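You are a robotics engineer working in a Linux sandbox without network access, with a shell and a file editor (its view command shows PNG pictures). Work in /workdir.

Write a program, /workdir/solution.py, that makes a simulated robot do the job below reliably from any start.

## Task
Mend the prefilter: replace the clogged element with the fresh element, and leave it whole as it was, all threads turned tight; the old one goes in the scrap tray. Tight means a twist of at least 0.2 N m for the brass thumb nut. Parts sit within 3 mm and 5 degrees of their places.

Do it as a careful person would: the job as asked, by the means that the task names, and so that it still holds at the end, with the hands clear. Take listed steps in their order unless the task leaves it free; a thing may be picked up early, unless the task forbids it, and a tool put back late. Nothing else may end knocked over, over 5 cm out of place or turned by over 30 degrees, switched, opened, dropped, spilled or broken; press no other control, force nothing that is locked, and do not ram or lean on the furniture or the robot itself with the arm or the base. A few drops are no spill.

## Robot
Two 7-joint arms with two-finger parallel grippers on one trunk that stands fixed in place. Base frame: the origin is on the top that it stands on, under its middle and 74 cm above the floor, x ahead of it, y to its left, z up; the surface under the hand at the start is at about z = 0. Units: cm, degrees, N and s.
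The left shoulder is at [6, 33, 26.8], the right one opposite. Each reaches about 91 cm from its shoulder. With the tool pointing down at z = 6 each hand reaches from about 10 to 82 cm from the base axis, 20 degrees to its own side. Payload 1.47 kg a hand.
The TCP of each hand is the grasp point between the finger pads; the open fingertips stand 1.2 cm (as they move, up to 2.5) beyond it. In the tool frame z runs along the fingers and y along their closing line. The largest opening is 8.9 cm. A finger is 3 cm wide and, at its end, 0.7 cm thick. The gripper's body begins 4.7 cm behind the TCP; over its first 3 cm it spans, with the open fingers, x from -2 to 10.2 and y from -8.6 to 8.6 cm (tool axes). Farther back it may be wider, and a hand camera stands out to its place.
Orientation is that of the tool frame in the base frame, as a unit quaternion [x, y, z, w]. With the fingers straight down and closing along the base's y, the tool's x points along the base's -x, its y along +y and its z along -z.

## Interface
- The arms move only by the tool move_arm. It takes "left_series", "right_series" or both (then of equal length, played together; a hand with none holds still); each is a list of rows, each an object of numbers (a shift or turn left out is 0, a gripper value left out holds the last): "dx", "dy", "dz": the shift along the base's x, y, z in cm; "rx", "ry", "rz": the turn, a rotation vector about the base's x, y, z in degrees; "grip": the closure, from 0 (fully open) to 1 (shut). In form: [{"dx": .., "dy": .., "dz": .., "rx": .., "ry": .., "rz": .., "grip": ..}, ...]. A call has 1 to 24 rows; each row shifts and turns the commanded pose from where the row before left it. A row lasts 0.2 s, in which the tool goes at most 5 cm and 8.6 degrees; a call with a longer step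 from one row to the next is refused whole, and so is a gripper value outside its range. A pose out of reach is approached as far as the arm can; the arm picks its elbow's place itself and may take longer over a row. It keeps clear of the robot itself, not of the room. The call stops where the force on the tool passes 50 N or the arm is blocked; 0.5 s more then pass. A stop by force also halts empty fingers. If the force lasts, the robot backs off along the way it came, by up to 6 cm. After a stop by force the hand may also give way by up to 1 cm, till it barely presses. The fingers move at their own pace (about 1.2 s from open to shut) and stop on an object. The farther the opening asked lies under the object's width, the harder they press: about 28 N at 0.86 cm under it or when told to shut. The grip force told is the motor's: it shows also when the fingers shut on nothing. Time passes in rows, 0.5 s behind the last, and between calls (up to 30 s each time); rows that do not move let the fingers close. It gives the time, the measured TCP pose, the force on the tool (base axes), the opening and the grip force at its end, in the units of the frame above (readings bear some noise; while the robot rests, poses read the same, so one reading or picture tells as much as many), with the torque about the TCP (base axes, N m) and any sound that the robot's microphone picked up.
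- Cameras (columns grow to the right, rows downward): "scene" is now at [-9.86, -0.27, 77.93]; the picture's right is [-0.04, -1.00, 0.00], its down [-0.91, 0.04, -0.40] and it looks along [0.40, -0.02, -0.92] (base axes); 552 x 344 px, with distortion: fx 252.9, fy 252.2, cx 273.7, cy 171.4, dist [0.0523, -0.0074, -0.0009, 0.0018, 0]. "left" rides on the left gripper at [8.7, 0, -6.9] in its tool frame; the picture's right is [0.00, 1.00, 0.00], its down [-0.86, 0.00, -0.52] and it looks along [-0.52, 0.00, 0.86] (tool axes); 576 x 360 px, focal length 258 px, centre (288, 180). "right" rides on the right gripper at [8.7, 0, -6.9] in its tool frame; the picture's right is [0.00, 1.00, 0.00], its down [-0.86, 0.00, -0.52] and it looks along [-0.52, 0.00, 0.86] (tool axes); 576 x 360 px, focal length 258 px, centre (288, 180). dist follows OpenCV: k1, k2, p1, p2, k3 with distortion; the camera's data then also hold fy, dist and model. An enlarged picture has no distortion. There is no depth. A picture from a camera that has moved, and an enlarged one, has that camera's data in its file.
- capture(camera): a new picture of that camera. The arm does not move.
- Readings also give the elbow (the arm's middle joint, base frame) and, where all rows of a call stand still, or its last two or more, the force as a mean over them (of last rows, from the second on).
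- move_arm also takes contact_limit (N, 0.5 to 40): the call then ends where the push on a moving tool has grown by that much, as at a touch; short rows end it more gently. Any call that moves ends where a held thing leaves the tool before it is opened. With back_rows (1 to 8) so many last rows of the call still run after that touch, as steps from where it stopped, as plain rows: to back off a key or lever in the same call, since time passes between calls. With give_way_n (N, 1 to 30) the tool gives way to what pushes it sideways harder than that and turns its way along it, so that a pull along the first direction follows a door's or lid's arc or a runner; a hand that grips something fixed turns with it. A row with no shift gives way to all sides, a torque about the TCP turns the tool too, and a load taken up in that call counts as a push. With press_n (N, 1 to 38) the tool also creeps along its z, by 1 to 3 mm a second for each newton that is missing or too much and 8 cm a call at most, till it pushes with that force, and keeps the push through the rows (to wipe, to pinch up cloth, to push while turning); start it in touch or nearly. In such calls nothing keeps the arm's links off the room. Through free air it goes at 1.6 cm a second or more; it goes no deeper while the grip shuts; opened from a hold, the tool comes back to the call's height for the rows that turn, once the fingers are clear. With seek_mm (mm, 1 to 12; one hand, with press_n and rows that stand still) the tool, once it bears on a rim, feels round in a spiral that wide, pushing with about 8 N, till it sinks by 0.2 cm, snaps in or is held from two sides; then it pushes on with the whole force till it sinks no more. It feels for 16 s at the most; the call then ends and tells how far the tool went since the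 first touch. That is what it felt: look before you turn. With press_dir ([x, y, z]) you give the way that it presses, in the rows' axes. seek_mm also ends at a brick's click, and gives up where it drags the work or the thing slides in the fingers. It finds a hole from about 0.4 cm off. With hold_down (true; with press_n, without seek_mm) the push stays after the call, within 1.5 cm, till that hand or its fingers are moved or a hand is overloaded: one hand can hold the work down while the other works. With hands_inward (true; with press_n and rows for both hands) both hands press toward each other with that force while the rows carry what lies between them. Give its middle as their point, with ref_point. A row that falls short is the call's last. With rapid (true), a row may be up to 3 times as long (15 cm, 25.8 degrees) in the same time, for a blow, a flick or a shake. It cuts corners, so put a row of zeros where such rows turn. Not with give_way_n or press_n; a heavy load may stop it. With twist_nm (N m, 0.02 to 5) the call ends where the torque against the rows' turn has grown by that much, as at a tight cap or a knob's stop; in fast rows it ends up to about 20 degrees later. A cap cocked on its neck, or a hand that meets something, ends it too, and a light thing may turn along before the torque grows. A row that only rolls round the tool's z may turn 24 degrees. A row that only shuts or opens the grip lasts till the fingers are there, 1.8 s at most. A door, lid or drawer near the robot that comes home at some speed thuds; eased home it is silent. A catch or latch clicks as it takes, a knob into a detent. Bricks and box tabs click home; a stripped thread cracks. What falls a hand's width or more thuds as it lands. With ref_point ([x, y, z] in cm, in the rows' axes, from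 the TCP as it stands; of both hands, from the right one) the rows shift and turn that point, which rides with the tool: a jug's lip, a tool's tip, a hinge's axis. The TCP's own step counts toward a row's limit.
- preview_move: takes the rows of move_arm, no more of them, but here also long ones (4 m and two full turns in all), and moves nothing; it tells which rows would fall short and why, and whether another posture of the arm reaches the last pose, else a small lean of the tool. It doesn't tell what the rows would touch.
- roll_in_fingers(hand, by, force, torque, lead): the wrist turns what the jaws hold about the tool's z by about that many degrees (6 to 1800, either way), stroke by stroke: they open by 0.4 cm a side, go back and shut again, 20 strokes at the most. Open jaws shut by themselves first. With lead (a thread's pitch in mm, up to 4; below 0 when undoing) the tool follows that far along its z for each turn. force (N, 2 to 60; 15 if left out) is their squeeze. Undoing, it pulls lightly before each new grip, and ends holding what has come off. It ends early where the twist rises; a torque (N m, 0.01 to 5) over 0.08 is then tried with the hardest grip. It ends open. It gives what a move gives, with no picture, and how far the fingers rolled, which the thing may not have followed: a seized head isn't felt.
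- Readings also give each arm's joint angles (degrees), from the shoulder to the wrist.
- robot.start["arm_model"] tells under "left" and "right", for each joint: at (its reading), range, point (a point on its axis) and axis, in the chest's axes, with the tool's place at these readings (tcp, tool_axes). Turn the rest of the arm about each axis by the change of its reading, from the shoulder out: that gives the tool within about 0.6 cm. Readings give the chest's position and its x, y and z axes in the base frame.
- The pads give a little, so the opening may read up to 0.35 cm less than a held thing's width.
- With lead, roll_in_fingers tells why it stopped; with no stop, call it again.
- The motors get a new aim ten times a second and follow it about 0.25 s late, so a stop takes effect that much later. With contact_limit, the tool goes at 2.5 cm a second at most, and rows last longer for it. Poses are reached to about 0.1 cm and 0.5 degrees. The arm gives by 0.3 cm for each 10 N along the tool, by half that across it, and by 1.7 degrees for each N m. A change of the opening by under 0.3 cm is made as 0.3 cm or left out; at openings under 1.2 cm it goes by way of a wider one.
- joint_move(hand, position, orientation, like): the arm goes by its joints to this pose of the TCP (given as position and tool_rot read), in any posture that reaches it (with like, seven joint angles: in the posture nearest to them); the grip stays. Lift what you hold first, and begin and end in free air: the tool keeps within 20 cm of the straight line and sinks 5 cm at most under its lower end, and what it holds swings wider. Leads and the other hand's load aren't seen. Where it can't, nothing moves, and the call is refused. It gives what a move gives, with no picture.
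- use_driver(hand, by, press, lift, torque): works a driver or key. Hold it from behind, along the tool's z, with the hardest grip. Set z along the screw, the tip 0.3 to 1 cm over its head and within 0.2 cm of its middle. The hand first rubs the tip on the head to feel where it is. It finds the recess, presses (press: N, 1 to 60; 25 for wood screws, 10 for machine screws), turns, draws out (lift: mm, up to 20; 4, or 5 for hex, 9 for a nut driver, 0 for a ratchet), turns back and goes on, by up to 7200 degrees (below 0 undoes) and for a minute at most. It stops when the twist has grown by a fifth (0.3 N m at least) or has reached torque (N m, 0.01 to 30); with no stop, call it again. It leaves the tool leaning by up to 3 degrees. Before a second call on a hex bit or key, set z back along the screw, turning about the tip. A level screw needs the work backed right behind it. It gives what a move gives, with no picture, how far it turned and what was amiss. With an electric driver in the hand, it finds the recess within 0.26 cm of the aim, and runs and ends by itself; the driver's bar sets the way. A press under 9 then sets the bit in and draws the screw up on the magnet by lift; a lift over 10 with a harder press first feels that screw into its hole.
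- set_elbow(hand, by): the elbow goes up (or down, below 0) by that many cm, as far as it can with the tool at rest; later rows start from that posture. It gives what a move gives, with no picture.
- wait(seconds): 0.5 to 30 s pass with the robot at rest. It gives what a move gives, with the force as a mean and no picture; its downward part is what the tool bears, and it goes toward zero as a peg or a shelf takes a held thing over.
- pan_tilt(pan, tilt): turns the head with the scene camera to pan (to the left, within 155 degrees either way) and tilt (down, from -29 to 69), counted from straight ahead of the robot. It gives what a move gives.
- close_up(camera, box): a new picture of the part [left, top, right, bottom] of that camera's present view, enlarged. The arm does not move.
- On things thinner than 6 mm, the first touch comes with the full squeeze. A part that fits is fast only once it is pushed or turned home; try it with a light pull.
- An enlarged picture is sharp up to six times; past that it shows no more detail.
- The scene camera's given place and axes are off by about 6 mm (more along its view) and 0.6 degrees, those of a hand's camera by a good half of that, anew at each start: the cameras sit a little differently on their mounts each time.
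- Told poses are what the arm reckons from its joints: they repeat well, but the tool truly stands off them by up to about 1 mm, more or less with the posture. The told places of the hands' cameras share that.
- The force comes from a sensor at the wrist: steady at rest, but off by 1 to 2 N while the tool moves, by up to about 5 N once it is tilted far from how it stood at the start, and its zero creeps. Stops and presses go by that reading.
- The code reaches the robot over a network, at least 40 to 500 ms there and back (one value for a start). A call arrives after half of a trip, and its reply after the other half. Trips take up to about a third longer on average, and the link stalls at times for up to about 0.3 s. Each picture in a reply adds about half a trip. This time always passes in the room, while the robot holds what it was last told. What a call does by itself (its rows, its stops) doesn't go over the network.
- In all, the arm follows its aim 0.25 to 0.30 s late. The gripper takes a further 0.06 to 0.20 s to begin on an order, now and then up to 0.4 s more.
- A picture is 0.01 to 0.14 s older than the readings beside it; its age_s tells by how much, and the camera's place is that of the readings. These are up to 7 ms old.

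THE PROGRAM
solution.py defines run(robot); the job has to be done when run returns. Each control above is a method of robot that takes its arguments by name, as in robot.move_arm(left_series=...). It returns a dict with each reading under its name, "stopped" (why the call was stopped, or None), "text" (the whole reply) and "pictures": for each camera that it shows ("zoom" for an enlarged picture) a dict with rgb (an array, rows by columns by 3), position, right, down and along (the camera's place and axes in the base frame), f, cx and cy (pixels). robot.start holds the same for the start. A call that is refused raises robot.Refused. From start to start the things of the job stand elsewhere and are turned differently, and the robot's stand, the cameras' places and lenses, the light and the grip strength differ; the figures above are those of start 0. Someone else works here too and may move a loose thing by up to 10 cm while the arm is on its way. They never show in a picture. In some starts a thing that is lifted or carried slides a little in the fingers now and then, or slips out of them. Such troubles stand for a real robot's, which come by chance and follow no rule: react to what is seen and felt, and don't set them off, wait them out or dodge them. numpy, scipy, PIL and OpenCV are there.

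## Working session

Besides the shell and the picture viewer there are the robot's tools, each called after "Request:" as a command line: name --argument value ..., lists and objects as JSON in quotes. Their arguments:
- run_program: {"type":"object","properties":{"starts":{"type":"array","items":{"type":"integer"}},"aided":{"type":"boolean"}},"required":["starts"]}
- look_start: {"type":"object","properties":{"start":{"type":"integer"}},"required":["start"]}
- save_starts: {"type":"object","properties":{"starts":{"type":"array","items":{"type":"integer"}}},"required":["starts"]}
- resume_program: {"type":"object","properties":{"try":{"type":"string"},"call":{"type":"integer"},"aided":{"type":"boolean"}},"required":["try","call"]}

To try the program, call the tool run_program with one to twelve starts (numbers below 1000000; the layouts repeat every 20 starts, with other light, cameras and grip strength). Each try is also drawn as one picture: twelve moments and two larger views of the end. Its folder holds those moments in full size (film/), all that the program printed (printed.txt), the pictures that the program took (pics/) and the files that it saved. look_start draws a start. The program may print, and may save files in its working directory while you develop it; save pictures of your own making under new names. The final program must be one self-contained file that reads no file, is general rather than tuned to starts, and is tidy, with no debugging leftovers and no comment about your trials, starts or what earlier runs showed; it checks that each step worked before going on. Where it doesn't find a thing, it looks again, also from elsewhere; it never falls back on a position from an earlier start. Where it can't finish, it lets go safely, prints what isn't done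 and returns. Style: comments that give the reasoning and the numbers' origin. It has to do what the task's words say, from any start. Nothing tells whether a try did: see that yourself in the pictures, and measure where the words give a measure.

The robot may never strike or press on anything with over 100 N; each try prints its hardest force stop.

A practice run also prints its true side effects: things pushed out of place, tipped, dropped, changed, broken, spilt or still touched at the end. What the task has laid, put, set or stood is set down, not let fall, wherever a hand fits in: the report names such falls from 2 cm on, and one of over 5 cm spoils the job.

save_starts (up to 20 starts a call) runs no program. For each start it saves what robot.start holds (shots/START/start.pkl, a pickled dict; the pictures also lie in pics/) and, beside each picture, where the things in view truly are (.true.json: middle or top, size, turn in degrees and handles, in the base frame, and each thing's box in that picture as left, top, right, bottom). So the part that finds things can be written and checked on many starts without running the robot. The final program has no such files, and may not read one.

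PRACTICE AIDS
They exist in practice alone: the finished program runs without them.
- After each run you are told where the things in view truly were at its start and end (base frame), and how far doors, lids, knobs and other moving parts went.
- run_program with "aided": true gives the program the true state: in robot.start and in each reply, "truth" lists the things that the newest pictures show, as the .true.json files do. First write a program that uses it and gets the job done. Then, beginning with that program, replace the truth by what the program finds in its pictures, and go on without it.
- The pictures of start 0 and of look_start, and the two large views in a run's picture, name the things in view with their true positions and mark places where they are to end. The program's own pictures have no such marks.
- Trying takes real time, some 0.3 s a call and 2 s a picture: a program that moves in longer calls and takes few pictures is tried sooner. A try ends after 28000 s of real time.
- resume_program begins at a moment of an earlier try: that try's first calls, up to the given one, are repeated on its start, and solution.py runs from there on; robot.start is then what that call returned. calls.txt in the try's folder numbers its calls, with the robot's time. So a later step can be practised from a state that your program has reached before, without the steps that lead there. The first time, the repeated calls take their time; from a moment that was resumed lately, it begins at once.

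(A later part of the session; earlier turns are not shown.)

```bash
cd /workdir && sed -n 330,640p dev/e_job.py
```

```text
        found = [(score - self.doubt(kind, pose), pose) for score, pose in found if self.unclaimed(thing, view, pose)]
        LOG("  guesses", thing.name, xy, half, [(s, p[:5].round(1)) for s, p in sorted(found, key=lambda f: -f[0])[:3]])
        return sorted((guess for guess in found if guess[0] > -0.2), key=lambda guess: -guess[0])

    def leads(self, thing):
        """Poses worth a close look: its last one, then what has changed on the table, then any likeness."""
        tried = [thing.pose]
        yield thing.pose
        if thing.kind is NUT and apart(thing.xy, self.centre) < STUD_SPAN:  # back on its stud, it shows as no change
            stud = min(self.studs, key=lambda xy: apart(xy, thing.xy))
            yield np.r_[stud, STUD_TOP, 0.0, 0.0, 0.0]
        searches = ([outlook] for outlook in self.outlooks(thing.xy))
        for outlooks in itertools.chain([self.changes(thing.kind.head.colour)], searches):
            guesses, spent = [guess for outlook in outlooks for guess in self.guesses(thing, *outlook)], len(tried)
            for score, pose in sorted(guesses, key=lambda guess: -guess[0]):
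                if score > -0.14 and len(tried) < spent + 2 and all(apart(pose, other) > 2.5 for other in tried):
                    tried.append(pose)
                    yield pose

    def examine(self, thing, lead):
        """Look at a place from two sides, best 20 cm apart; gives the best score and pose for the thing there."""
        kind, views, half = thing.kind, [], 2.0 + 0.2 * thing.kind.size
        costs, aims = zip(*self.viewpoints(lead[:3], CRUISE + 0.6 * (kind.size - NUT.size), 4.0))
        eyes = np.array([aim.carry(CAMERA) for aim in aims])
        pairs = np.add.outer(costs, costs) + 0.15 * np.maximum(20 - np.linalg.norm(eyes[:, None] - eyes, axis=-1), 0)
        order = np.argsort(pairs.min(1) + [1e-5 * abs(aim.phi - self.hand.pose.phi) for aim in aims])
        for _ in range(2):
            try:
                order = np.argsort(pairs[order[self.go_over([aims[k] for k in order])]])
            except OutOfReach:
                return -1.0, lead
            views.append(self.camera.look(lead[:3], half + 1.1 * kind.size + 1.0))
            if kind.head.colour == "yellow":    # the leaflet's white margin cannot pass for it, but it may lie there
                views[-1].screens = []
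        return self.fit(thing, views, lead, half)

    def fit(self, thing, views, lead, half):
        """The best score and pose within `half` of a lead: each view's guesses are fitted to both views."""
        fits = []
        for order in (views, views[::-1]):
            guesses = self.guesses(thing, order[0], lead[:2], half)
            near = [pose for _, pose in guesses if apart(pose, lead) < half + 4]
            fits += [refine_pose(order, thing.kind, pose, self.doubt) for pose in near[:4]]
        fits = [fit for fit in fits if any(self.unclaimed(thing, view, fit[1]) for view in views)]
        score, pose = max(fits, key=lambda fit: fit[0], default=(-1.0, lead))
        LOG("examine", thing.name, getattr(self, "hand", None) and self.hand.side, score, pose, TRUTH(thing, pose), [(s, round(p[4])) for s, p in sorted(fits, key=lambda f: -f[0])[1:]])
        return score, pose

    def locate(self, thing):
        """A true match mostly scores 0.1 to 0.35 over chance; a lesser one counts only if none is better."""
        self.table.blocks.pop(thing.name, None)
        best = (-1.0, None)
        for count, lead in enumerate(self.leads(thing)):
            fit = self.examine(thing, lead)
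            if fit[0] > -0.05 and apart(fit[1], lead) > 1.5:    # at the window's edge only a part may have matched
                fit = max(fit, self.examine(thing, fit[1]), key=lambda fit: fit[0])
            best = max(best, fit, key=lambda fit: fit[0])
            if best[0] > max(0.1 - 0.025 * count, 0.02):
                break
        if best[0] < 0:
            raise Lost(f"the {thing.name} is not in sight")
        pose = thing.pose = best[1]
        # On the bare table a thing can only rest in a few ways, which is surer than the fit.
        hull, tilt = thing.hull(), thing.kind.nearest_rest(pose[4])
        alone = self.table.room(hull * [1, 1, 0], ("walls",)) > 0.3
        if alone or (abs(pose[2] - thing.kind.level(tilt)) < 0.5 and abs(pose[4] - tilt) < 12):
            thing.stand(pose, 0.0, pose[3], tilt)
        self.table.note(thing)


# ---------------------------------------------------------------- taking and putting

class Handler(Finder):
    """Picks parts up, stands fallen ones up again, sets them down and fits them."""

    # For each way of resting: the hand's lean as it grips, and its turn. At -33 degrees the camera is 1.4 cm
    # over the table, and at 62 the gripper's body is as near to it. What stands on its head is first laid down.
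    RIGHTING = {50: [(-15, 50)], 90: [(-33, 90)], 130: [(-22, 40)], 180: [(-33, 90), (-15, 77)]}
    LEANS = (0, -25, 25, 45, 60)    # for getting at what lies close to something high
    BACK = 5.5      # this far back along the tool, the fingers are clear of any of the parts

    def __init__(self, robot):
        super().__init__(robot)
        self.blocked = []   # spots where a thing could not be put down, or stood up

    def holds(self, thing, righting):
        """All ways to take the thing, each with a cost. Those that only carry it into the open cost more."""
        kind, (angle, tilt), right = thing.kind, thing.pose[3:5], self.hand is self.right
        top, floor = thing.point(kind.height), max(thing.hull()[:, 2].min(), 0.0)
        symmetric = tilt == 180 or (kind.round and thing.upright)     # the part that is gripped stands on its axis
        carrying = 2.3 if thing.place == "aside" else 1.5   # what was put aside lies in the open already

        def around(point, phi, lean, aside=0.0):
            """The aim whose pads get round this point, while the fingertips stay 0.2 cm over the floor."""
            cos, sin = abs(unit(lean))
            aim = Aim(Aim(point, phi, lean).carry([aside, 0, 0]), phi, lean)
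            depth = max(0.8, (floor + 0.2 + FINGER_TIP * cos + FINGER_HALF_WIDTH * sin - aim.pos[2]) / cos)
            return [aim.backed(depth)] if depth < FINGER_TIP + 0.05 else []

        if thing.upright:
            square = right and (thing.place == "home" or (floor < 0.01 and tilt == 0))
            for phi in self.rolls(top, angle + 90, 15 if kind.round else 180):
                yield 0.0, Grip(Aim(top + [0, 0, kind.above], phi), 2 * kind.head.radius, kind.head.soft, square=square)
                if not (kind.round or square):      # a cover that hangs askew is held more surely by its bowl
                    yield -0.3, Grip(Aim(thing.point(kind.body.high), phi), 2 * kind.body.radius, kind.body.soft)
        if not kind.round and (thing.upright or 60 < tilt < 115):   # the cover can also be pinched by an end of its bar
            bar = kind.head
            width = 2 * bar.radius if thing.upright else bar.high - bar.low
            for phi, end in itertools.product(self.rolls(top, angle + 90, 180), (-4.3, 4.3)):
                point = kind.placed([0, end, (bar.low + bar.high) / 2], thing.pose)
                yield from ((2.5, Grip(aim, width, False)) for aim in around(point, phi, 0))
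        rolls = self.rolls(top, angle, 90 if kind.round else 180)
        if symmetric or kind is NUT:    # these can be taken with any roll, also in the arm's own plane
            rolls = [*self.rolls(top, angle), self.hand.outward(top)]
        for phi in rolls:
            off = 0.0 if symmetric and kind.round else abs(wrap(phi - angle))
            skew = min(off, 180 - off)
            endwise = skew > 45 and not (symmetric or kind is NUT)
            point = thing.point(kind.height / 2 if endwise else kind.waist)
            grip = Grip(None, kind.height if endwise else 2 * kind.body.radius, kind.body.soft)
            ways = list(itertools.product(self.LEANS, [0], (0.0, -1.0, 1.0) if kind.round else [0.0]))
            if righting and right and (off < 1 or (tilt == 180 and skew < 1)):
                ways += [(lean, turn, 0.0) for lean, turn in self.RIGHTING.get(tilt, [])]
            for lean, turn, aside in ways:
                if not kind.round and abs(wrap(lean + (tilt if off < 90 else -tilt))) < 55:     # the bar is in the way
                    continue
                cost = 0.0 if turn else carrying + 0.01 * abs(lean) + 0.3 * (skew > 1) + 0.5 * abs(aside)
                yield from ((cost, grip._replace(aim=aim, turn=turn)) for aim in around(point, phi, lean, aside))

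    def grips(self, thing, righting):
        """The ways to take the thing, the best first; those like one that has just failed come later."""
        options = [(cost + self.strain(grip.aim, hand_shape(grip.opening, grip.aim.lean), (thing.name, "tray"))
                    + sum(map(grip.resembles, thing.misses)), grip)
                   for cost, grip in self.holds(thing, righting)]
        LOG("  grips", [(c, round(g.aim.phi - self.hand.outward(thing.xy)), g.aim.lean, g.turn) for c, g in sorted(options, key=lambda o: o[0])[:4]])
        if not options:
            raise OutOfReach(f"there is no way to grip the {thing.name}")
        return cheapest(options)

    def centred(self, thing, grip):
        """The grip on an upright thing, corrected by a last, close look at its top."""
        kind, top, phi = thing.kind, thing.point(thing.kind.height), grip.aim.phi
        found = []
        for end in [0] if kind.round else [-STUD_SPAN / 2, STUD_SPAN / 2]:
            guess, radius = top[:2] + end * unit(phi), kind.head.radius if kind.round else HOLE_RADIUS
            view = self.camera.look(at(guess, top[2]), radius + 1.2)
            found += find_discs(view, guess, 0.8, top[2], radius, 0.5, 0.12 if kind.round else 0.2)[:1]
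        LOG("centred", thing.name, top, found)
        if len(found) < 2 - kind.round:
            raise Trouble(f"the {thing.name} is no longer where it was seen")
        if not kind.round:
            phi += wrap(bearing(found[1].xy - found[0].xy) - phi)
        thing.stand(np.mean([disc.xy for disc in found], 0), 0.0, phi - 90)
        return grip._replace(aim=Aim(at(thing.xy, grip.aim.pos[2]), phi))

    def hold(self, thing, grip):
        """Note that the fingers have the thing, if their opening shows it."""
        hand = self.hand
        if not max(0.7, (grip.width - 0.3) * grip.soft) < hand.width < grip.width + 0.45:
            raise Trouble(f"the fingers missed the {thing.name}")
        hand.held, thing.misses = hand.width, []
        self.load, self.grip = thing, grip._replace(square=grip.square and abs(hand.width - grip.width) < 0.3)
        self.table.blocks.pop(thing.name, None)

    def take(self, thing, righting):
        """Grip the thing and lift it clear; with `righting`, best in a way that lets a fallen one be stood up."""
        measured = thing.place == "home"
        self.choose_hand(thing.xy, other=self.attempt % 4 == 3 and bool(thing.misses) and not measured)
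        hand, grips = self.hand, self.grips(thing, righting)
        thing.misses.append(grips[0])
        grip = grips[self.go_over([g.aim for g in grips], grips[0].opening + 1.0, (self.BACK, 12.0))]
        thing.misses[-1], thing.place = grip, "astray" if measured else thing.place
        nearer = 1.0 * (grip.square and thing.kind is COVER)    # from there the camera sees both its holes
        self.lower(grip.aim.backed(self.BACK - nearer).pos)
        if grip.square and not measured:
            grip = self.centred(thing, grip)
        hand.move(grip.aim.backed(np.linalg.norm(hand.aim - grip.aim.pos)), grip.opening)
        if grip.square:
            self.lower(grip.aim.backed(3.0).pos)
            hand.settle(grip.aim.backed(3.0))
        if hand.feel(grip.aim.pos, 6.0, 0.35):
            # Next to the plate a fingertip comes to rest on it, up to 1 cm early; the pads still reach the thing.
            if np.linalg.norm(hand.pos - grip.aim.pos) > 1.0:
                raise Trouble("something is in the fingers' way")
            hand.play([{"dz": 0.2}])
            grip = grip._replace(aim=hand.pose, turn=0.0, square=False)
        hand.grip(grip.width - 0.56 if grip.soft else 0.0)     # 16 N on the pleats, else all 28 N
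        LOG("grip", thing.name, hand.width, hand.force, grip.square, grip.turn, hand.joints.round())
        self.hold(thing, grip)
        if hand.feel(hand.aim + [0, 0, 3.5], 12.0):
            self.let_go("astray")
            raise Trouble(f"the {thing.name} is caught")

    def drag(self, thing):
        """Draw a thing out of a corner that has no room for the fingers, with their shut tips on its top.

        They press with just 3 N, since the tray that it may lie in comes along at twice that.
        """
        self.choose_hand(thing.xy)
        hand, but, steps = self.hand, (thing.name, "tray"), np.array([[1.0], [2.0], [3.0]])
        way = max((at(unit(angle), 0) for angle in range(0, 360, 15)),
                  key=lambda way: self.table.gaps(at(thing.xy, 0) + steps * way, but).sum())
        top, options = at(thing.xy, thing.hull()[:, 2].max()), []
        for phi, lean in itertools.product(self.rolls(top), self.LEANS):
            # Flat tips keep off a rim beside it; leaning ones touch it with their lower edge.
            tip = Aim(top + (0.3 if lean else 0.8) * way, phi, lean)
            touch = Grip(tip._replace(pos=tip.carry([np.sign(lean) * FINGER_HALF_WIDTH, 0, -FINGER_TIP])), 0.0, False)
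            cost = self.strain(touch.aim, hand_shape(0.0, lean), but) + 0.02 * abs(lean)
            options.append((cost + 2 * sum(map(touch.resembles, thing.misses)), touch))
        touches = cheapest(options)
        thing.misses.append(touches[self.go_over([touch.aim for touch in touches], 0.0)])
        start = thing.misses[-1].aim.pos
        self.lower(start + [0, 0, 1.2])
        if hand.feel(start - [0, 0, 0.8], 2.0, 0.2):
            hand.play([as_row(0.3 * way)] * 12, press_n=3, press_dir=[0, 0, -1])
        LOG("drag", thing.xy, way, thing.misses[-1].aim, hand.pos - start, hand.force, sorted(o[0] for o in options)[:5])
        hand.feel(hand.aim + [0, 0, self.BACK], 10.0, 2.0)

    def let_go(self, place):
        hand, thing, self.load = self.hand, self.load, None
        thing.place = place
        self.table.note(thing)
        hand.grip(self.grip.opening)
        hand.feel(hand.pose.backed(self.BACK).pos, 10.0, 2.0)

    def regrip_strain(self, kind, xy, angle, tilt):
        """The strain of the next grip on a thing put down like this: one that stands it up, or a square one."""
        if kind.round and not tilt:     # any roll will do, so there is always one with room
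            return 0.0
        z, lean, turns = (3.0, -33.0, [0]) if tilt else (kind.height + kind.above, 0.0, [-90, 90])
        aims = [Aim(at(xy, z), self.right.roll_to(angle + turn, xy), lean) for turn in turns]
        return min(self.strain(aim, hand_shape(self.grip.opening), hand=self.right) for aim in aims)

    def put_down(self, spots, floor, place, sways=(0,)):
        """Set the load down at the spot, and with the roll and extra lean, for which the costs are least."""
        hand, thing, grip, kind = self.hand, self.load, self.grip, self.load.kind
        tilt = kind.nearest_rest(thing.pose[4] - grip.turn)
        heading = 0.0 if grip.turn else thing.pose[3] - grip.aim.phi    # of its tilt, from the hand's phi
        middle, options = grip.aim.local(thing.pose[:3]), []
        for sway, (cost, xy) in itertools.product(sways, spots):
            lean = grip.aim.lean + grip.turn + sway
            shape = self.shape(grip.opening, lean)
            for phi in self.rolls(xy, hand.outward(xy)):
                aim = Aim(np.zeros(3), phi, lean)
                aim = aim._replace(pos=at(xy - aim.carry(middle)[:2], floor - aim.carry(shape)[:, 2].min()))
                total = cost + 0.15 * abs(sway) + self.strain(aim, shape, ("tray",))
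                if place == "aside" and not grip.square:
                    total += 1.5 * self.regrip_strain(kind, xy, phi + heading, tilt)
                options.append((total, aim))
        aims = cheapest(options)
        self.blocked.append(aims[0].carry(middle)[:2])      # till it has worked
        aim = aims[self.go_over(aims)]
        self.blocked[-1] = aim.carry(middle)[:2]
        slack = 1.3 if grip.square else 3.0     # after a rough grip it may hang lower than reckoned
        if hand.feel(aim.pos + [0, 0, slack + 0.3], 8.0, 2.0) or not hand.feel(aim.pos - [0, 0, 1.3], 3.0, 0.2):
            raise Trouble("the table is not where it was expected")
        LOG("put_down", thing.name, hand.side, aim.carry(middle), hand.pos[2] - aim.pos[2], aim.phi - hand.outward(aim.pos), aim.lean, hand.joints.round(), min(o[0] for o in options))
        thing.stand(self.blocked.pop(), floor, aim.phi + heading, tilt)
        self.let_go(place)
        if aim.lean:
            self.straighten()

    def park(self):
        """Put the load aside on the table. The best place is kept for the cover while that is still to come off."""
        avoid = [(xy, 10.0) for xy in self.blocked[-3:]]
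        avoid += [(self.RIGHT_ASIDE[:2], 19.0)] * (self.hand is self.left)    # the right hand waits there
        if self.cover.place == "home" and self.fresh.place != "home":
            avoid += [(xy, 15.0) for _, xy in self.table.free_spots(self.cover, [], self.right.awkward)[:1]]
        self.put_down(self.table.free_spots(self.load, avoid, self.right.awkward), 0.0, "aside")

    def insert(self, xy, foot, rolls, entry, slack):
        """Lower the load from `entry` cm over its seat till it touches within `slack` of it; gives that height.

        The play is only about 0.12 cm, so where it lands on a rim the places around are tried. They lie
        mostly along the fingers' width, since the grip centres a thing the other way.
        """
        hand, kind, shape = self.hand, self.load.kind, hand_shape(self.grip.opening)
        seat = at(xy, foot + kind.height + kind.above)
        aims = cheapest((self.strain(Aim(seat, phi), shape, ("filter",)), Aim(seat, phi)) for phi in rolls)
        aim = aims[self.go_over(aims)]
        for peck in [(0, 0), (0.17, 0), (-0.17, 0), (0, 0.15), (0, -0.15), (0.34, 0), (-0.34, 0)]:
            over = Aim(seat + at(np.array(peck) @ axes(aim.phi), entry), aim.phi)
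            self.lower(over.pos)
            hand.settle(over)
            touched = hand.feel(at(hand.aim, seat[2] - 0.8), 5.0, 0.2)
            LOG("insert", self.load.name, peck, touched, hand.pos[2] - seat[2], hand.force)
            if touched and hand.pos[2] < seat[2] + slack:
                return hand.pos[2] - seat[2]
            hand.feel(at(hand.aim, over.pos[2]), 15.0)
        raise Trouble(f"the {self.load.name} does not go in")


# ---------------------------------------------------------------- the nuts

class Threader(Handler):
    """Turns the thumb nuts, stroke by stroke, with the wrist following the thread."""

    NUT_OPENING = 3.6
    LEAD = PITCH * STROKE / 360     # how far one stroke moves a nut
    SEATED = 0.25                   # within the 3 mm asked for; the cover rocks by 1 mm between the nuts
    TIGHT = 0.22                    # the twist asked for, and the sensor's noise

    def __init__(self, robot):
        super().__init__(robot)
        self.seats = {}     # for each stud, what the camera reads for the height of a tight nut

    def first_roll(self, stud):
        """The phi from which an undoing stroke on this stud has most room."""
        shape, pos = hand_shape(self.NUT_OPENING), at(self.studs[stud], NUT_TOP + NUT.above)
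        but = ("studs", *(thing.name for thing in self.things))
        starts = self.hand.outward(pos) + np.arange(-WRIST_RANGE, WRIST_RANGE - STROKE + 1, 7.0)
```

```bash
cd /workdir && sed -n 640,914p dev/e_job.py
```

```text
        starts = self.hand.outward(pos) + np.arange(-WRIST_RANGE, WRIST_RANGE - STROKE + 1, 7.0)
        return min(starts, key=lambda phi: max(self.strain(Aim(pos, phi + turn), shape, but)
                                               for turn in np.linspace(0, STROKE, 9)))

    def come_to_nut(self, stud, phi):
        aim = Aim(at(self.studs[stud], NUT_TOP + NUT.above), phi)
        self.go_over([aim], self.NUT_OPENING)
        self.lower(aim.pos + [0, 0, 2.8])
        if self.hand.feel(aim.pos, 6.0, 0.35):
            raise Trouble("something is in the fingers' way")

    def nut_rise(self, stud):
        """How far the nut between the open fingers stands over its seat, by its rim's shift along the view."""
        xy, guess = self.studs[stud], self.hand.pos[2] - NUT.above + 0.25
        view = self.camera.look(at(xy, guess), 2.6)
        discs = find_discs(view, xy, 0.65, guess, NUT.head.radius, 0.45)    # this leaves the disc's lower rim out
        if not discs:
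            raise Trouble("there is no nut on the stud")
        away = xy - view.origin[:2]
        share = (discs[0].xy - view.origin[:2]) @ away / (away @ away)
        top = view.origin[2] - (view.origin[2] - guess) / share
        return top - self.seats.setdefault(stud, top)

    def roll(self, angle, pitch):
        count = max(1, math.ceil(abs(angle) / 23.01))
        return [{"rz": angle / count, "dz": pitch * angle / count / 360}] * count

    def turn(self, rows):
        if self.hand.play(rows):
            raise Trouble("the nut could not be turned")
        if abs(self.hand.width - 2 * NUT.head.radius) > 0.3:
            raise Trouble("the fingers missed the nut")

    def stroke(self, stud, rise, phi, angle, after=()):
        """Swing the open fingers back to phi, shut them on the nut and turn it."""
        hand, aim = self.hand, Aim(at(self.studs[stud], NUT_TOP + NUT.above + rise), phi)
        back = phi - hand.pose.phi
        if hand.width < self.NUT_OPENING - 0.4 or abs(back) > 2:
            relax = {"dz": float(min(0.0, aim.pos[2] - hand.aim[2]))}
            hand.play([relax, {"grip": closure(self.NUT_OPENING)}, *self.roll(back, 0.0)])
        trim = as_row(aim.pos - hand.pos, aim.rot * hand.rot.inv())
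        self.turn([trim, {"grip": 1.0}, *self.roll(angle, PITCH), *after])

    def unscrew(self, nut, stud):
        """After each stroke the hand rises 0.3 cm: the thread pulls back with 3 to 7 N, a free nut does not."""
        self.use(self.right)
        hand, phi, nut.place = self.hand, self.first_roll(stud), "astray"
        self.come_to_nut(stud, phi + STROKE)
        rise, unloaded = self.nut_rise(stud), hand.force[2]
        for count in range(24):     # the thread holds for some 14 strokes
            self.stroke(stud, min(rise + count * self.LEAD, 0.8), phi, STROKE, after=[{"dz": 0.3}, {}, {}, {}])
            if hand.force[2] > unloaded - 2.5 and not hand.feel(at(hand.aim, STUD_TOP + 3.6), 6.0, 0.2):
                LOG("unscrewed", count + 1, rise, hand.width)
                nut.stand(hand.aim, hand.aim[2] - NUT.above - NUT.height)
                return self.hold(nut, Grip(hand.pose, 2 * NUT.head.radius, False, square=True))
        raise Trouble("the nut does not come off")

    def run_down(self, stud):
        """Start the nut in the hand on its stud and turn it down to just over its seat.

        The thread begins 0.65 cm over the seat; a nut that lands on the stud's end stops at 1.0 or more.
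        """
        hand, nut, phi = self.hand, self.load, self.first_roll(stud) + STROKE
        self.insert(self.studs[stud], BAR_TOP, [phi], 2.2, 0.88)
        hand.play([{"dz": -0.08}, *self.roll(-STROKE, PITCH)])
        self.load, nut.place = None, "astray"
        nut.stand(self.studs[stud], BAR_TOP)
        before = math.inf
        while True:
            hand.grip(self.NUT_OPENING)
            rise = self.nut_rise(stud)
            LOG("rise", rise)
            if rise < 0.04 or rise > before - 0.04:
                break
            before, angle = rise, min(360 * (rise - 0.025) / PITCH, 4 * STROKE)
            count = math.ceil(angle / STROKE)
            for k in range(count):
                self.stroke(stud, rise - k * self.LEAD, phi, -angle / count)
        if abs(rise) > self.SEATED:
            raise Trouble("the nut does not run down to its seat")
        nut.place = "home"
        self.table.note(nut)

    def twist(self, stud):
        """Turn the nut on till the pads slip round it; tells if the twist has reached TIGHT on the way.

        The twist peaks only once in 30 degrees, as the pads pass over the knurls, and it fades at rest. So it is
        watched during a slow turn through two such peaks, from the sensor's zero with the fingers still open.
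        """
        self.use(self.right)
        hand, phi = self.hand, self.first_roll(stud) + STROKE
        self.come_to_nut(stud, phi)
        hand.settle(Aim(at(self.studs[stud], NUT_TOP + NUT.above), phi))
        stopped = hand.play([{"grip": 1.0}, *[{"rz": -3.0}] * 23], twist_nm=self.TIGHT)
        LOG("twist", stud, hand.read("finger_force"), hand.pose.phi - phi, bool(stopped))
        self.turn([{"grip": 1.0}, *[{"rz": -5.0}] * 18])
        hand.grip(self.NUT_OPENING)
        if abs(self.nut_rise(stud)) > self.SEATED:
            raise Trouble("a nut is not on its seat")
        return "torque" in (stopped or "")


# ---------------------------------------------------------------- the job

class Job(Threader):
    """The steps. Each can be repeated after any mishap, since it starts from where its part then is."""

    ATTEMPTS, SEARCHES = 12, 3

    def lift(self, thing, righting=True):
        """Pick the thing up from where it is now: anyone may have moved what is not on the filter."""
        if thing.place != "home":
            if thing.misses and self.tray.gap(at(thing.xy, 0)) < 3.0:   # its fall, or a finger, may have moved the tray
                self.search_tray(self.tray.xy)
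            self.locate(thing)
            hull = thing.hull()
            cornered = hull[:, 2].min() < TRAY_RIM and self.table.room(hull * [1, 1, 0], (thing.name, "tray")) < 1.5
            if cornered and len(thing.misses) > (1 if thing.kind is NUT else 3):   # the others may tip over from it
                with contextlib.suppress(OutOfReach):
                    self.drag(thing)
                    self.locate(thing)
        studs = [k for k, xy in enumerate(self.studs) if apart(thing.xy, xy) < 0.6 and thing.pose[2] > BAR_TOP]
        if thing.kind is NUT and studs:
            self.unscrew(thing, studs[0])
        else:
            self.take(thing, righting)

    def put_aside(self, thing):
        if thing.place != "aside":
            self.lift(thing)
            self.park()

    def fetch(self, thing, square=True):
        """Get the thing into the right hand. If it stands on its head in a corner, that takes three regrips."""
        for _ in range(5):
            self.lift(thing, square)
            if self.hand is self.right and (self.grip.square or not square):
                return
            if not self.grip.turn:      # there was no room for a better grip
                self.blocked.append(thing.xy)
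            self.park()
        raise Trouble(f"the {thing.name} does not stand up")

    def in_tray(self, thing):
        hull = thing.hull()
        return self.tray.gap(hull * [1, 1, 0]).max() < 0.3 and hull[:, 2].min() < TRAY_FLOOR + 1.0

    def scrap(self):
        """Set the clogged element down in the tray, unless it is there already, and see that it is inside."""
        old = self.old
        if len(old.misses) > 2 and self.in_tray(old):   # it fell in by itself, and lies where no fingers fit
            old.place = "tray"
        if old.place != "tray":
            self.fetch(old, square=False)
            self.search_tray(self.tray.xy)
            tray = self.tray
            spots = [(0.3 * math.hypot(*shift), tray.xy + np.array(shift) @ axes(tray.angle))
                     for shift in itertools.product((0, -2, 2, -3.8, 3.8), (0, -2.2, 2.2))]
            self.put_down(spots, TRAY_FLOOR, "tray", (0, -12, -24))    # a leaning hand reaches nearer its shoulder
        self.search_tray(self.tray.xy)
        self.locate(old)
        if not self.in_tray(old):
            old.place = "astray"
            raise Trouble("the clogged element is not inside the tray")

    def check_seat(self, thing, tolerance):
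        self.locate(thing)
        off = thing.pose[:3] - at(self.centre, SOCKET_FLOOR + thing.kind.height / 2)
        if abs(off[2]) > tolerance or math.hypot(*off[:2]) > 0.6 or not thing.upright:
            thing.place = "astray"
            raise Trouble(f"the {thing.name} is not on its seat")

    def fit_element(self):
        fresh = self.fresh
        if fresh.place != "home":
            self.fetch(fresh)
            self.insert(self.centre, SOCKET_FLOOR, self.rolls(self.centre), 3.0, 1.1)   # the spigot stands 1.5 cm high
            fresh.stand(self.centre, SOCKET_FLOOR)
            self.let_go("home")
        self.check_seat(fresh, 0.6)

    def fit_cover(self):
        """On the studs' ends the cover would stop 2.4 cm high, and with its bowl on the socket's lip 0.5 cm."""
        cover = self.cover
        if cover.place == "astray":     # in its fall it may have hit the element
            self.put_aside(cover)
        if self.attempt and cover.place != "home":
            self.fit_element()
        self.fetch(cover)
        high = self.insert(self.centre, SOCKET_FLOOR, self.rolls(self.centre, self.axis, 180), 6.0, 1.3)
        cover.stand(self.centre, SOCKET_FLOOR, self.axis - 90)
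        self.let_go("home")
        if high > 0.3:      # it may only have slid in the fingers
            self.check_seat(cover, 0.3)

    def fit_nut(self, stud):
        self.fetch(self.nuts[stud])
        self.run_down(stud)

    def tighten(self):
        """Tightening one nut can ease the other, so both are turned till both are tight in two rounds running."""
        tight = []
        while tight[-4:] != [True] * 4:
            if len(tight) == 16:
                raise Trouble("the nuts do not get tight")
            tight += [self.twist(stud) for stud in (1, 0)]

    def regroup(self):
        """After a mishap: set down what is still held, or else open the fingers and rise.

        Whatever keeps going wrong, it may be the arm's posture, so from the second time on that is renewed.
        """
        hand = self.hand
        if self.load and hand.held:
            if self.attempt > 1:
                self.straighten()
            return self.park()
        if self.load:
            self.load.stand(hand.pos, 0.0)
            self.load.place, self.load = "astray", None
        hand.grip(max(hand.width + 1.0, 4.4))
        if hand.aim[2] < CRUISE:
            hand.feel(hand.pose.backed(self.BACK).pos, 10.0, 2.0)
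        if abs(hand.pose.lean) > 5:
            self.straighten()
        if self.attempt > 1:
            self.stand_aside()

    def persist(self, step):
        """Repeat a step till it works; tells if it has."""
        searches = 0
        for self.attempt in range(self.ATTEMPTS):
            try:
                if self.attempt:
                    self.regroup()
                step()
                return True
            except (Trouble, self.robot.Refused) as trouble:
                LOG("TROUBLE", trouble)
                print(f"Setback: {trouble}")
                searches += isinstance(trouble, Lost)
                if searches == self.SEARCHES:
                    break
        return False

    def do(self):
        """Take the steps in their order, up to one that cannot be done; then let go and clear the table."""
        steps = {
            "move the left arm away": self.unwind_left,
            "find the filter, the tray and the fresh element": self.survey,
            "take the first nut off": lambda: self.put_aside(self.nuts[0]),
            "take the second nut off": lambda: self.put_aside(self.nuts[1]),
            "take the cover off": lambda: self.put_aside(self.cover),
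            "put the clogged element in the tray": self.scrap,
            "fit the fresh element": self.fit_element,
            "fit the cover": self.fit_cover,
            "fit the first nut": lambda: self.fit_nut(0),
            "fit the second nut": lambda: self.fit_nut(1),
            "tighten the nuts": self.tighten,
            "see that the clogged element is still in the tray": self.scrap,
        }
        left = list(steps)
        while left and self.persist(steps[left[0]]):
            MARK(left[0])
            left.pop(0)
        if not self.persist(self.regroup) and self.load:     # it cannot be carried off, so it is set down right there
            with contextlib.suppress(Trouble, self.robot.Refused):
                self.hand.feel(at(self.hand.aim, 0.0), 3.0)
                self.let_go("astray")
        self.persist(self.stand_aside)
        print("Not done: " + "; ".join(left) + "." if left else "The filter is mended.")


def run(robot):
    Job(robot).do()
```

```bash
cd /workdir && python3 sm.py 058 1500 2>&1 | cut -c1-260 | head -150; cat dev/inj3.py
```

```text
== 058_start260  714 1275.5 The filter is mended.
||p | <126 stopped in row 7 (right hand): the held thing left the tool; the> ex+22t90 ex+20t90 g [148 the fingers missed the second nut] ex-100!(31,22,1.3,t90) ex+20t90 g p | G 
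  215 DROP(40,0,24) ex+33 G p | G 
  262 DROP(26,10,20) ex+24 g p+0.8 ex+22 | ex+26 G i ex+22 | ex+37 G 
  368 DROP(38,-2,24) ex+39 G p ex+22 ex+32 G i | ex+30 G i i i | ex+18t90 g90 p ex+32 G i ||ex+23 |
== 058_start262  771 1304.8 Not done: fit the cover; fit the first nut; fit the second nut; tighte
||p | p | G 
  144 DROP(28,3,24) ex-9!(25,6,3.8,t125) ex+17t180 g77 <196 stopped in row 12 (right hand): the force on the tool passed its> [196 the table is not where it was expected] <197 stopped in row 1 (right hand): the force on the tool passed its > [207 the table is 
  241 DROP(21,-5,26) ex-100!(21,-5,2.5,t0) ex+26t89 g p ex+24t89 | ex+25 G i ex+21 | ex+20t130 g40 p ex+21t89 g90 p ex+39 G <454 stopped in row 4 (right hand): the held thing left the tool; the> ex-19!(32,-25,3.6,t-3) ex+8t90 g 
  491 DROP(31,-29,23) ex+22t130 ex+27t130 [516 the place is out of reach] ex+28t130 [529 the place is out of reach] ex+29t130 [542 the place is out of reach] ex+26t130 [556 the place is out of reach] ex+28t130 ex+22t129 [594 the place is out of reach] ex+27t12
== 058_start263  714 1300.6 The filter is mended.
||p | p | G 
  141 DROP(26,10,24) ex+17t4 g p | G p ex+22 | ex+29 G 
  228 DROP(32,0,20) ex+24 G i ex+20 | ex+26 G 
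  291 DROP(36,23,24) ex-10!(42,21,3.8,t185 e1.9 t90) ex+17t90 ex+16t90 g p ex+20 ex+16t90 g90 [364 the fingers missed the cover] ex+21 ex-7!(42,19,3.5,t66 e1.4 t90) ex+15t90 g p ex+15t90 g90 <452  (13.90 -7.31 39.61) (73.40 54.40 -2.30 81.20 -62.70 67.40 130.8
== 058_start265  703 1287.3 The filter is mended.
||p | p | G 
  139 DROP(34,17,24) ex+18t9 g [153 the fingers missed the cover] ex+22t9 g <176 stopped in row 9 (right hand): the held thing left the tool; the> ex+24t11 g p | G p ex+23 | ex+29 G 
  261 DROP(34,12,20) ex-1!(34,18,6.5,t0) ex-12!(38,19,9.3,t3) ex+26t89 g p ex+26t89 g90 p ex+29 G i ex+19 | ex+32 G 
  398 DROP(34,17,24) ex+9!(32,18,8.5,t-1 e1.0 t19) ex+18!(33,19,9.0,t14 e0.6 t19) ex+11t19 g p+0.8 ex+20 ex+26 ex+22 G i ex+23 | ex+32 G i | ex+32 G i ||ex+24 |
== 058_start268  858 1458.7 The filter is mended.
||p | p | G 
  145 DROP(43,21,24) ex-23!(39,18,2.4,t90) exL+19t180 g pL | G p ex+21!(21,-8,3.0,t0) | ex+29!(31,-1,2.5,t1) G 
  252 DROP(30,11,20) ex-12!(29,16,6.5,t0) ex+24!(29,-3,1.6,t88) g p ex+24!(37,-9,1.4,t90) g90 p ex+30!(37,-9,2.6,t0) [348 the fresh element is no longer where it was seen] ex-100!(37,-9,2.5,t0) ex+30!(32,-13,2.6,t-1) G i i i i i i i ex+21!(30,14,6.5,t0) | ex+1
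  485 DROP(41,18,26) ex-11!(44,21,2.4,t90) ex+10t90 g pL ex+19 ex+14t90 <573  (15.89 -6.79 37.01) (68.90 59.90 1.60 36.40 -27.00 99.70 -59.00> <574  (15.60 -5.41 32.31) (75.10 70.20 -25.10 21.30 -7.60 101.40 -71.> <575  (13.20 -4.80 33.20) (80.80 68.70 -29.40 
== 058_start272  842 1435.2 Not done: take the cover off; put the clogged element in the tray; fit
||p | p | G 
  145 DROP(41,18,23) ex-100!(41,18,3.7,t0) ex-5!(32,13,3.7,t100) ex-11!(34,14,4.4,t131) ex-100!(36,32,3.7,t0) ex-10!(26,11,7.7,t0) ex-9!(22,8,3.5,t92) ex-3!(27,9,10.6,t8) ex-10!(23,9,4.0,t130) ex-13!(23,8,4.0,t90) ex-9!(26,10,7.2,t1) ex-20!(36,-16,3.5,t-1) ex-
== 058_start273  592 1342.6 The filter is mended.
||p | p | G 
  139 DROP(34,-2,24) ex+8t90 ex+10t90 ex+10t90 g p | G 
  202 DROP(26,10,20) ex+23 g p ex+22 | ex+28 G i ex+20 | ex+17t90 g90 
  300 DROP(36,-3,17) ex+14t90 ex+16t90 g90 <339  (13.69 -7.32 39.71) (73.40 54.20 -0.70 74.90 -52.90 81.90 131.9> <340  (14.01 -6.49 37.71) (73.50 58.40 -1.10 73.20 -53.00 80.10 133.8> p <342  (14.00 -6.49 37.80) (73.50 58.20 -1.10 73.60 -53.10 80.00 133.9> <3
== 058_start276  751 1375.7 The filter is mended.
||p | p | G 
  145 DROP(39,17,23) ex-100!(39,17,3.7,t0) ex+9t130 g pL | G p ex+21 | ex+25 G 
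  275 DROP(33,2,20) ex+24 G i ex+20 | ex+17t129 <323  (20.78 -10.73 39.89) (55.20 53.80 5.80 41.60 -9.50 97.20 -21.10> g40 p ex+17t89 g90 
  369 DROP(42,19,19) ex+4!(42,14,3.6,t127 e1.4 t90) ex+15t90 g90 p ex+20 ex+31 G i | ex+29 G i | ex+32 G [542 the fingers missed the second nut] ex-100!(26,22,0.9,t0) ex+32 G i ||ex+22 |
== 058_start279  832 1641.7 The filter is mended.
||p | p | G 
  137 DROP(36,0,24) ex-100!(36,0,3.7,t0) ex+23t90 g p | G p ex+22 | ex+19 G 
  240 DROP(30,14,20) ex-17!(30,15,6.1,t90) ex+24t89 g p ex+27t89 g90 p ex+29 G i ex+18 | ex+22t90 g90 p ex+33 G 
  437 DROP(45,-3,24) ex-100!(45,-3,3.7,t0) ex+22t130 g p ex+19 ex+13t129 g40 p ex+18t89 g90 p ex+34 G i | ex+30 G i i | ex+31 G i ||ex+22 |
== 058_start311 1063 1801.0 Not done: fit the cover; fit the first nut; fit the second nut; tighte
||p | p | G 
  140 DROP(27,10,24) ex+21 g p | G p ex+23 | ex+29 G 
  228 DROP(19,11,20) ex+23t89 g p ex+24t89 g90 p ex+30 G i ex+20 | ex+25 G 
  344 DROP(27,10,24) ex-7!(27,11,8.2,t1) ex-3!(26,11,7.7,t0) ex-6!(27,11,8.0,t0) ex-6!(32,14,3.4,t88) ex-100!(14,4,3.7,t180) ex-17!(21,7,4.1,t54) ex-3!(27,9,9.5,t2) ex-6!(27,10,7.7,t0) ex-13!(33,14,5.5,t55) ex-100!(37,32,3.7,t0) ex-100!(34,33,2.4,t90) ex-100!(
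== 058_start315  841 1495.4 The filter is mended.
||p | p | G 
  142 DROP(30,15,24) ex-5!(26,13,4.2,t182) ex-6!(24,6,9.7,t0 e1.6 t0) ex+11 g p | G p ex+22 | ex+24 G 
  255 DROP(22,8,20) ex-16!(24,8,5.8,t90) ex+24t89 g <304  (19.60 -9.81 39.71) (59.30 54.30 2.10 70.30 26.30 62.10 -112.30> p <305  (19.50 -9.80 39.70) (59.30 54.30 2.10 70.30 26.30 62.10 -112.30> <309  (21.19 -10.01 38.22) (55.40 57.50 6.20 20.90 20.10 105.30 
  530 DROP(36,19,18) ex-10!(38,23,2.4,t89) ex+12t90 g90 p ex+21 ex+26 G i | ex+30 G i | ex+32 G i ||ex+21 |
== 058_start321  826 1513.3 The filter is mended.
||p | p | G 
  134 DROP(27,10,24) ex+21 g p | G 
  172 DROP(22,-2,25) ex-100!(22,-2,2.5,t0) ex+14 [202 something is in the fingers' way] ex+11 [220 something is in the fingers' way] ex+13 [244 something is in the fingers' way] ex+13 [263 something is in the fingers' way] ex+11 ex-22!(27,3,2.8,t149 e2.7 t90) 
  448 DROP(29,9,24) ex-8!(26,10,6.7,t2) ex+17t180 g77 p ex+20 ex+18t90 g90 p ex+35 G i | ex+30 G [592 the fingers missed the first nut] ex-100!(41,9,0.9,t0) ex+32 G i | ex+30 G i ||ex+24t89 |


# ======== fault injection (practice only) ========
import random
_INJ = {"rng": None, "step": 0, "n": 0, "plan": None}
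_play = Hand.play
def _play_inj(self, rows, **options):
    if _INJ["rng"] is None:
        rng = _INJ["rng"] = random.Random(int(self.robot.start["pictures"]["scene"]["rgb"].sum()) + 1)
        _INJ["plan"] = set([rng.choice([5, 6]), 4, 7])
    rng = _INJ["rng"]
    moving = sum(abs(r.get(k, 0)) for r in rows for k in ("dx", "dy", "dz")) > 4
    across = sum(abs(r.get(k, 0)) for r in rows for k in ("dx", "dy")) > 4
    if self.held and _INJ["n"] in _INJ["plan"] and _INJ["step"] < 1 and moving and not options and (across or rng.random() < 0.3):
        _INJ["step"] += 1
        k = rng.randrange(len(rows))
        held, self.held = self.held, None
        rows = [dict(r) for r in rows[:k + 4]]; rows[k]["grip"] = closure(held + 2.5)
        _play(self, rows + [{}] * 3, **options)
        LOG("INJECT", self.pos, self.pose.lean)
        self.held = held
        return _play(self, [{"grip": closure(held - 0.6)}])
    return _play(self, rows, **options)
Hand.play = _play_inj

_go = Mover.go_over
def _go2(self, *a, **k):
    def peek(tag):
        if self.load and self.grip.turn:
            self.robot.capture(camera=self.hand.side); LOG("PEEK", tag, self.hand.pose.lean, self.hand.width, TRUTH(self.load, self.hand.pos), self.hand.pos)
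    peek("lifted"); r = _go(self, *a, **k); peek("over"); return r
Mover.go_over = _go2
_lg = Handler.let_go
def _lg2(self, place):
    if self.grip.turn:
        self.robot.capture(camera=self.hand.side); LOG("PEEK touch", self.hand.pose.lean, self.hand.width, TRUTH(self.load, self.hand.pos), self.hand.pos)
    _lg(self, place)
Handler.let_go = _lg2
```

```bash
cd /workdir && grep -n "" runs/058_start262/log.txt | sed -n 1,200p | cut -c1-250 | awk -F: '$1>=18 && $1<=75'; sed -n 175,225p runs/058_start262/calls.txt | cut -c1-220
```

```text
18:  85  176.1 repose ([37.58 18.02 30.00] 58.24 0.00) [58.00 26.00 -0.00 71.00 0.00 83.00 -0.00] [57.00 26.00 2.00 71.00 -1.00 84.00 0.00] [15.00 -18.00 51.00]
19:  85  176.1 DONE take the first nut off
20:  86  176.1 go_over 0 ([29.84 13.69 14.15] 146.96 0.00) z 17.30 2
21: 119  278.8 unscrewed 14 0.00 2.56
22: 120  278.8 go_over 0 ([29.50 25.50 2.75] 68.11 0.24) z 17.60 2
23: 124  292.6 put_down second nut right [29.50 25.50 0.90] 0.07 0.00 0.24 [64.00 45.00 5.00 86.00 -4.00 49.00 3.00] -0.71
24: 129  301.6 repose ([28.37 22.68 30.00] 68.11 0.00) [68.00 26.00 -0.00 71.00 0.00 83.00 -0.00] [67.00 26.00 1.00 71.00 -0.00 83.00 0.00] [13.00 -17.00 51.00]
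25: 129  301.6 DONE take the second nut off
26: 129  301.6   grips ((0.54 -20 0.00 0.00) (5.25 -20 0 0.00) (5.26 -20 0 0.00) (35.43 -110 60 0))
27: 130  301.6 go_over 0 ([26.43 10.29 12.70] 44.99 0.00) z 18.20 2
28: 140  313.8 grip cover 2.81 [-0.20 0.20 1.30] True 0.00 [65.00 9.00 -0.00 123.00 0.00 48.00 20.00]
29: 142  316.1 go_over 0 ([29.50 -3.00 8.70] 156.93 0.00) z 23.55 2
30: 144  320.6    ! move_arm heard: thud
31: 144  320.6 INJECT [27.97 3.20 23.51] -0.03
32: 145  322.0 TROUBLE it slipped out of the fingers
33: 147  323.2 go_over 0 ([26.80 7.03 20.79] 107.00 0.00) z 20.79 2
34: 150  324.5 go_over 0 ([31.87 2.30 20.79] -13.00 0.00) z 20.79 2
35: 153  329.1   guesses cover [27.97 3.20] 3.48 ((-0.03 [25.70 11.70 7.70 137.30 0.00]) (-0.07 [25.50 11.20 8.30 118.40 20.00]) (-0.09 [27.10 11.00 8.30 132.60 20.00]))
36: 153  329.1   guesses cover [27.97 3.20] 3.48 ((0.00 [26.00 9.60 7.70 71.00 0.00]) (-0.07 [24.70 6.00 3.50 307.70 130.00]) (-0.09 [24.50 5.80 2.40 317.20 90.00]))
37: 153  329.1 examine cover right -0.09 [25.23 5.50 3.81 305.42 125.35 10.46] (TRUE (19.90 -14.90 5.90) 45.00 180) ((-0.11 2) (-0.12 -5) (-0.12 90))
38: 157  337.9 repose ([30.00 -14.00 42.00] 38.37 0.00) [38.00 -30.00 0.00 113.00 0.00 97.00 -0.00] [39.00 -30.00 -0.00 113.00 -0.00 97.00 0.00] [-2.00 -39.00 55.00]
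39: 159  337.9   guesses cover [19.83 -14.62] 5.00 ((0.26 [20.30 -15.60 3.70 132.60 180.00]) (0.16 [20.10 -15.80 4.20 137.30 50.00]) (0.09 [18.70 -13.90 3.50 312.50 130.00]))
40: 160  337.9   guesses cover [21.79 -16.80] 5.00 ((0.24 [20.40 -15.60 3.70 132.60 180.00]) (0.16 [20.20 -15.60 4.20 137.30 50.00]) (0.09 [18.80 -14.00 3.50 312.50 130.00]))
41: 161  337.9   guesses cover [39.62 20.23] 5.00 ((-0.24 [34.70 15.30 2.40 217.80 90.00]) (-0.24 [34.70 15.60 3.50 222.50 130.00]) (-0.26 [38.00 20.00 2.40 293.50 90.00]))
42: 162  337.9   guesses cover [30.51 26.66] 5.00 ((-0.27 [26.50 22.90 3.70 132.60 180.00]) (-0.27 [30.00 26.40 3.70 127.80 0.00]) (-0.28 [25.60 24.30 3.70 108.90 180.00]))
43: 163  337.9   guesses cover [28.60 7.95] 5.00 ((-0.09 [26.90 11.00 7.70 132.60 0.00]) (-0.10 [25.00 10.50 10.20 137.30 0.00]) (-0.11 [25.30 10.80 10.20 37.90 0.00]))
44: 164  337.9 go_over 0 ([24.19 -16.45 20.79] -13.00 0.00) z 20.79 2
45: 168  347.3 go_over 0 ([19.12 -11.73 20.79] 107.00 0.00) z 20.79 2
46: 173  353.9   guesses cover [20.29 -15.55] 3.48 ((0.14 [20.30 -16.30 3.50 132.60 130.00]) (0.06 [18.70 -14.60 3.70 137.30 180.00]) (0.03 [21.50 -15.80 3.70 132.60 0.00]))
47: 173  353.9   guesses cover [20.29 -15.55] 3.48 ((0.09 [20.50 -15.80 3.70 137.30 180.00]) (0.01 [20.50 -15.80 4.20 132.60 50.00]) (0.01 [21.00 -16.70 3.50 123.10 130.00]))
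48: 173  353.9 examine cover right 0.17 [19.85 -14.89 5.85 134.97 180.00 0.00] (TRUE (19.90 -14.90 5.90) 45.00 180) ((0.17 180) (0.08 135) (0.06 135) (0.01 88) (-0.04 130) (-0.11 -2) (-0.13 52))
49: 173  353.9   grips ((0.16 82 -15 77) (0.19 -98 -33 90) (0.19 -98 -15 77) (1.58 82 -33 90))
50: 174  353.9 go_over 0 ([19.70 -14.75 7.72] 134.97 -15) z 17.55 2
51: 180  369.2 grip cover 4.79 [-1.40 0.00 1.90] False 77 [65.00 -30.00 -1.00 172.00 -21.00 45.00 -55.00]
52: 182  371.6 PEEK lifted -15.00 4.79 (TRUE (19.90 -15.00 9.40) 45.00 180) [19.56 -14.70 11.28]
53: 183  371.6 go_over 0 ([31.69 -7.42 3.55] -62.83 62) z 30.00 2
54: 193  386.4 repose ([31.69 -7.42 30.00] -62.83 62) [73.00 6.00 -0.00 111.00 -41.00 110.00 139.00] [66.00 6.00 8.00 111.00 -42.00 111.00 139.00] [9.00 -25.00 55.00]
55: 195  386.4 PEEK over 62.00 4.79 (TRUE (32.50 -9.00 29.20) -153.00 103) [31.70 -7.39 29.99]
56: 196  396.4    ! move_arm stopped in row 12 (right hand): the force on the tool passed its limit at 50 N (the readings are from after the stop); the command
57: 196  396.4 TROUBLE the table is not where it was expected
58: 197  397.3    ! move_arm stopped in row 1 (right hand): the force on the tool passed its limit at 50 N (the readings are from after the stop); the commande
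59: 200  401.8 repose ([31.33 -6.20 30.00] -61.13 0.00) [47.00 -21.00 0.00 126.00 0.00 75.00 108.00] [45.00 -21.00 2.00 126.00 1.00 75.00 107.00] [2.00 -37.00 56.00]
60: 201  401.8 PEEK lifted -0.00 4.79 (TRUE (31.40 -6.30 28.10) -152.00 171) [31.35 -6.12 30.00]
61: 202  401.8 go_over 0 ([28.47 -3.05 3.55] -54.51 62) z 30.00 2
62: 204  405.4 repose ([28.47 -3.05 30.00] -54.51 62) [80.00 8.00 -0.00 109.00 -42.00 110.00 138.00] [73.00 8.00 8.00 109.00 -42.00 111.00 138.00] [8.00 -24.00 55.00]
63: 206  405.4 PEEK over 62.00 4.79 (TRUE (29.60 -4.50 29.30) -145.00 109) [28.50 -3.02 30.02]
64: 207  413.2 TROUBLE the table is not where it was expected
65: 210  417.6 repose ([28.47 -3.05 30.00] -54.51 0.00) [53.00 -20.00 0.00 125.00 0.00 75.00 108.00] [54.00 -20.00 -0.00 125.00 0.00 75.00 108.00] [3.00 -37.00 56.00]
66: 211  417.6 PEEK lifted -0.00 4.79 (TRUE (28.60 -3.20 28.10) -145.00 171) [28.51 -3.11 29.99]
67: 212  417.6 go_over 0 ([31.35 -9.14 3.55] -49.67 62) z 30.00 2
68: 214  422.2 repose ([31.35 -9.14 30.00] -49.67 62) [76.00 -5.00 0.00 125.00 -47.00 102.00 134.00] [73.00 -6.00 3.00 125.00 -47.00 102.00 134.00] [6.00 -31.00 56.00]
69: 216  422.2 PEEK over 62.00 4.79 (TRUE (32.60 -10.50 29.30) -140.00 109) [31.38 -9.17 30.00]
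70: 218  436.2 put_down cover right [32.50 -10.50 2.92] 0.35 -92.93 62 [72.00 27.00 1.00 131.00 -51.00 75.00 161.00] 13.79
71: 219  436.2 PEEK touch 62.00 4.79 (TRUE (32.50 -10.50 3.10) -140.00 112) [31.33 -9.17 3.90]
72: 225  448.0 repose ([29.96 -7.60 30.00] -49.67 0.00) [47.00 -25.00 0.00 129.00 0.00 76.00 96.00] [45.00 -25.00 1.00 129.00 0.00 76.00 96.00] [0.00 -38.00 56.00]
73: 225  448.0 DONE take the cover off
74: 225  448.0   grips ((1.81 -5 0.00 0.00) (1.82 10 0.00 0.00) (1.84 -20 0.00 0.00) (1.87 -35 0.00 0.00))
75: 226  448.0 go_over 0 ([26.43 10.29 8.70] 59.99 0.00) z 17.30 2
175 358.9 s move_arm
176 359.9 s move_arm
177 362.3 s move_arm
178 363.5 s move_arm
179 367.2 s move_arm
180 369.2 s move_arm
181 371.6 s move_arm
182 372.4 s capture
183 372.5 s preview_move
184 373.5 s move_arm
185 374.4 s set_elbow
186 375.4 s move_arm
187 376.3 s set_elbow
188 377.2 s move_arm
189 378.2 s move_arm
190 379.8 s move_arm
191 382.0 s move_arm
192 384.6 s move_arm
193 386.4 s joint_move
194 386.5 s preview_move
195 386.6 s capture
196 396.4 s move_arm
197 397.3 s move_arm
198 398.9 s move_arm
199 400.0 s move_arm
200 401.8 s joint_move
201 402.5 s capture
202 402.6 s preview_move
203 403.6 s move_arm
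204 405.4 s joint_move
205 405.5 s preview_move
206 405.5 s capture
207 413.2 s move_arm
208 414.0 s move_arm
209 415.8 s move_arm
210 417.6 s joint_move
211 418.4 s capture
212 418.6 s preview_move
213 419.8 s move_arm
214 422.2 s joint_move
215 422.3 s preview_move
216 422.4 s capture
217 432.2 s move_arm
218 436.2 s move_arm
219 436.3 s capture
220 437.5 s move_arm
221 439.5 s move_arm
222 442.8 s move_arm
223 444.6 s move_arm
224 445.5 s move_arm
225 448.0 s joint_move
```

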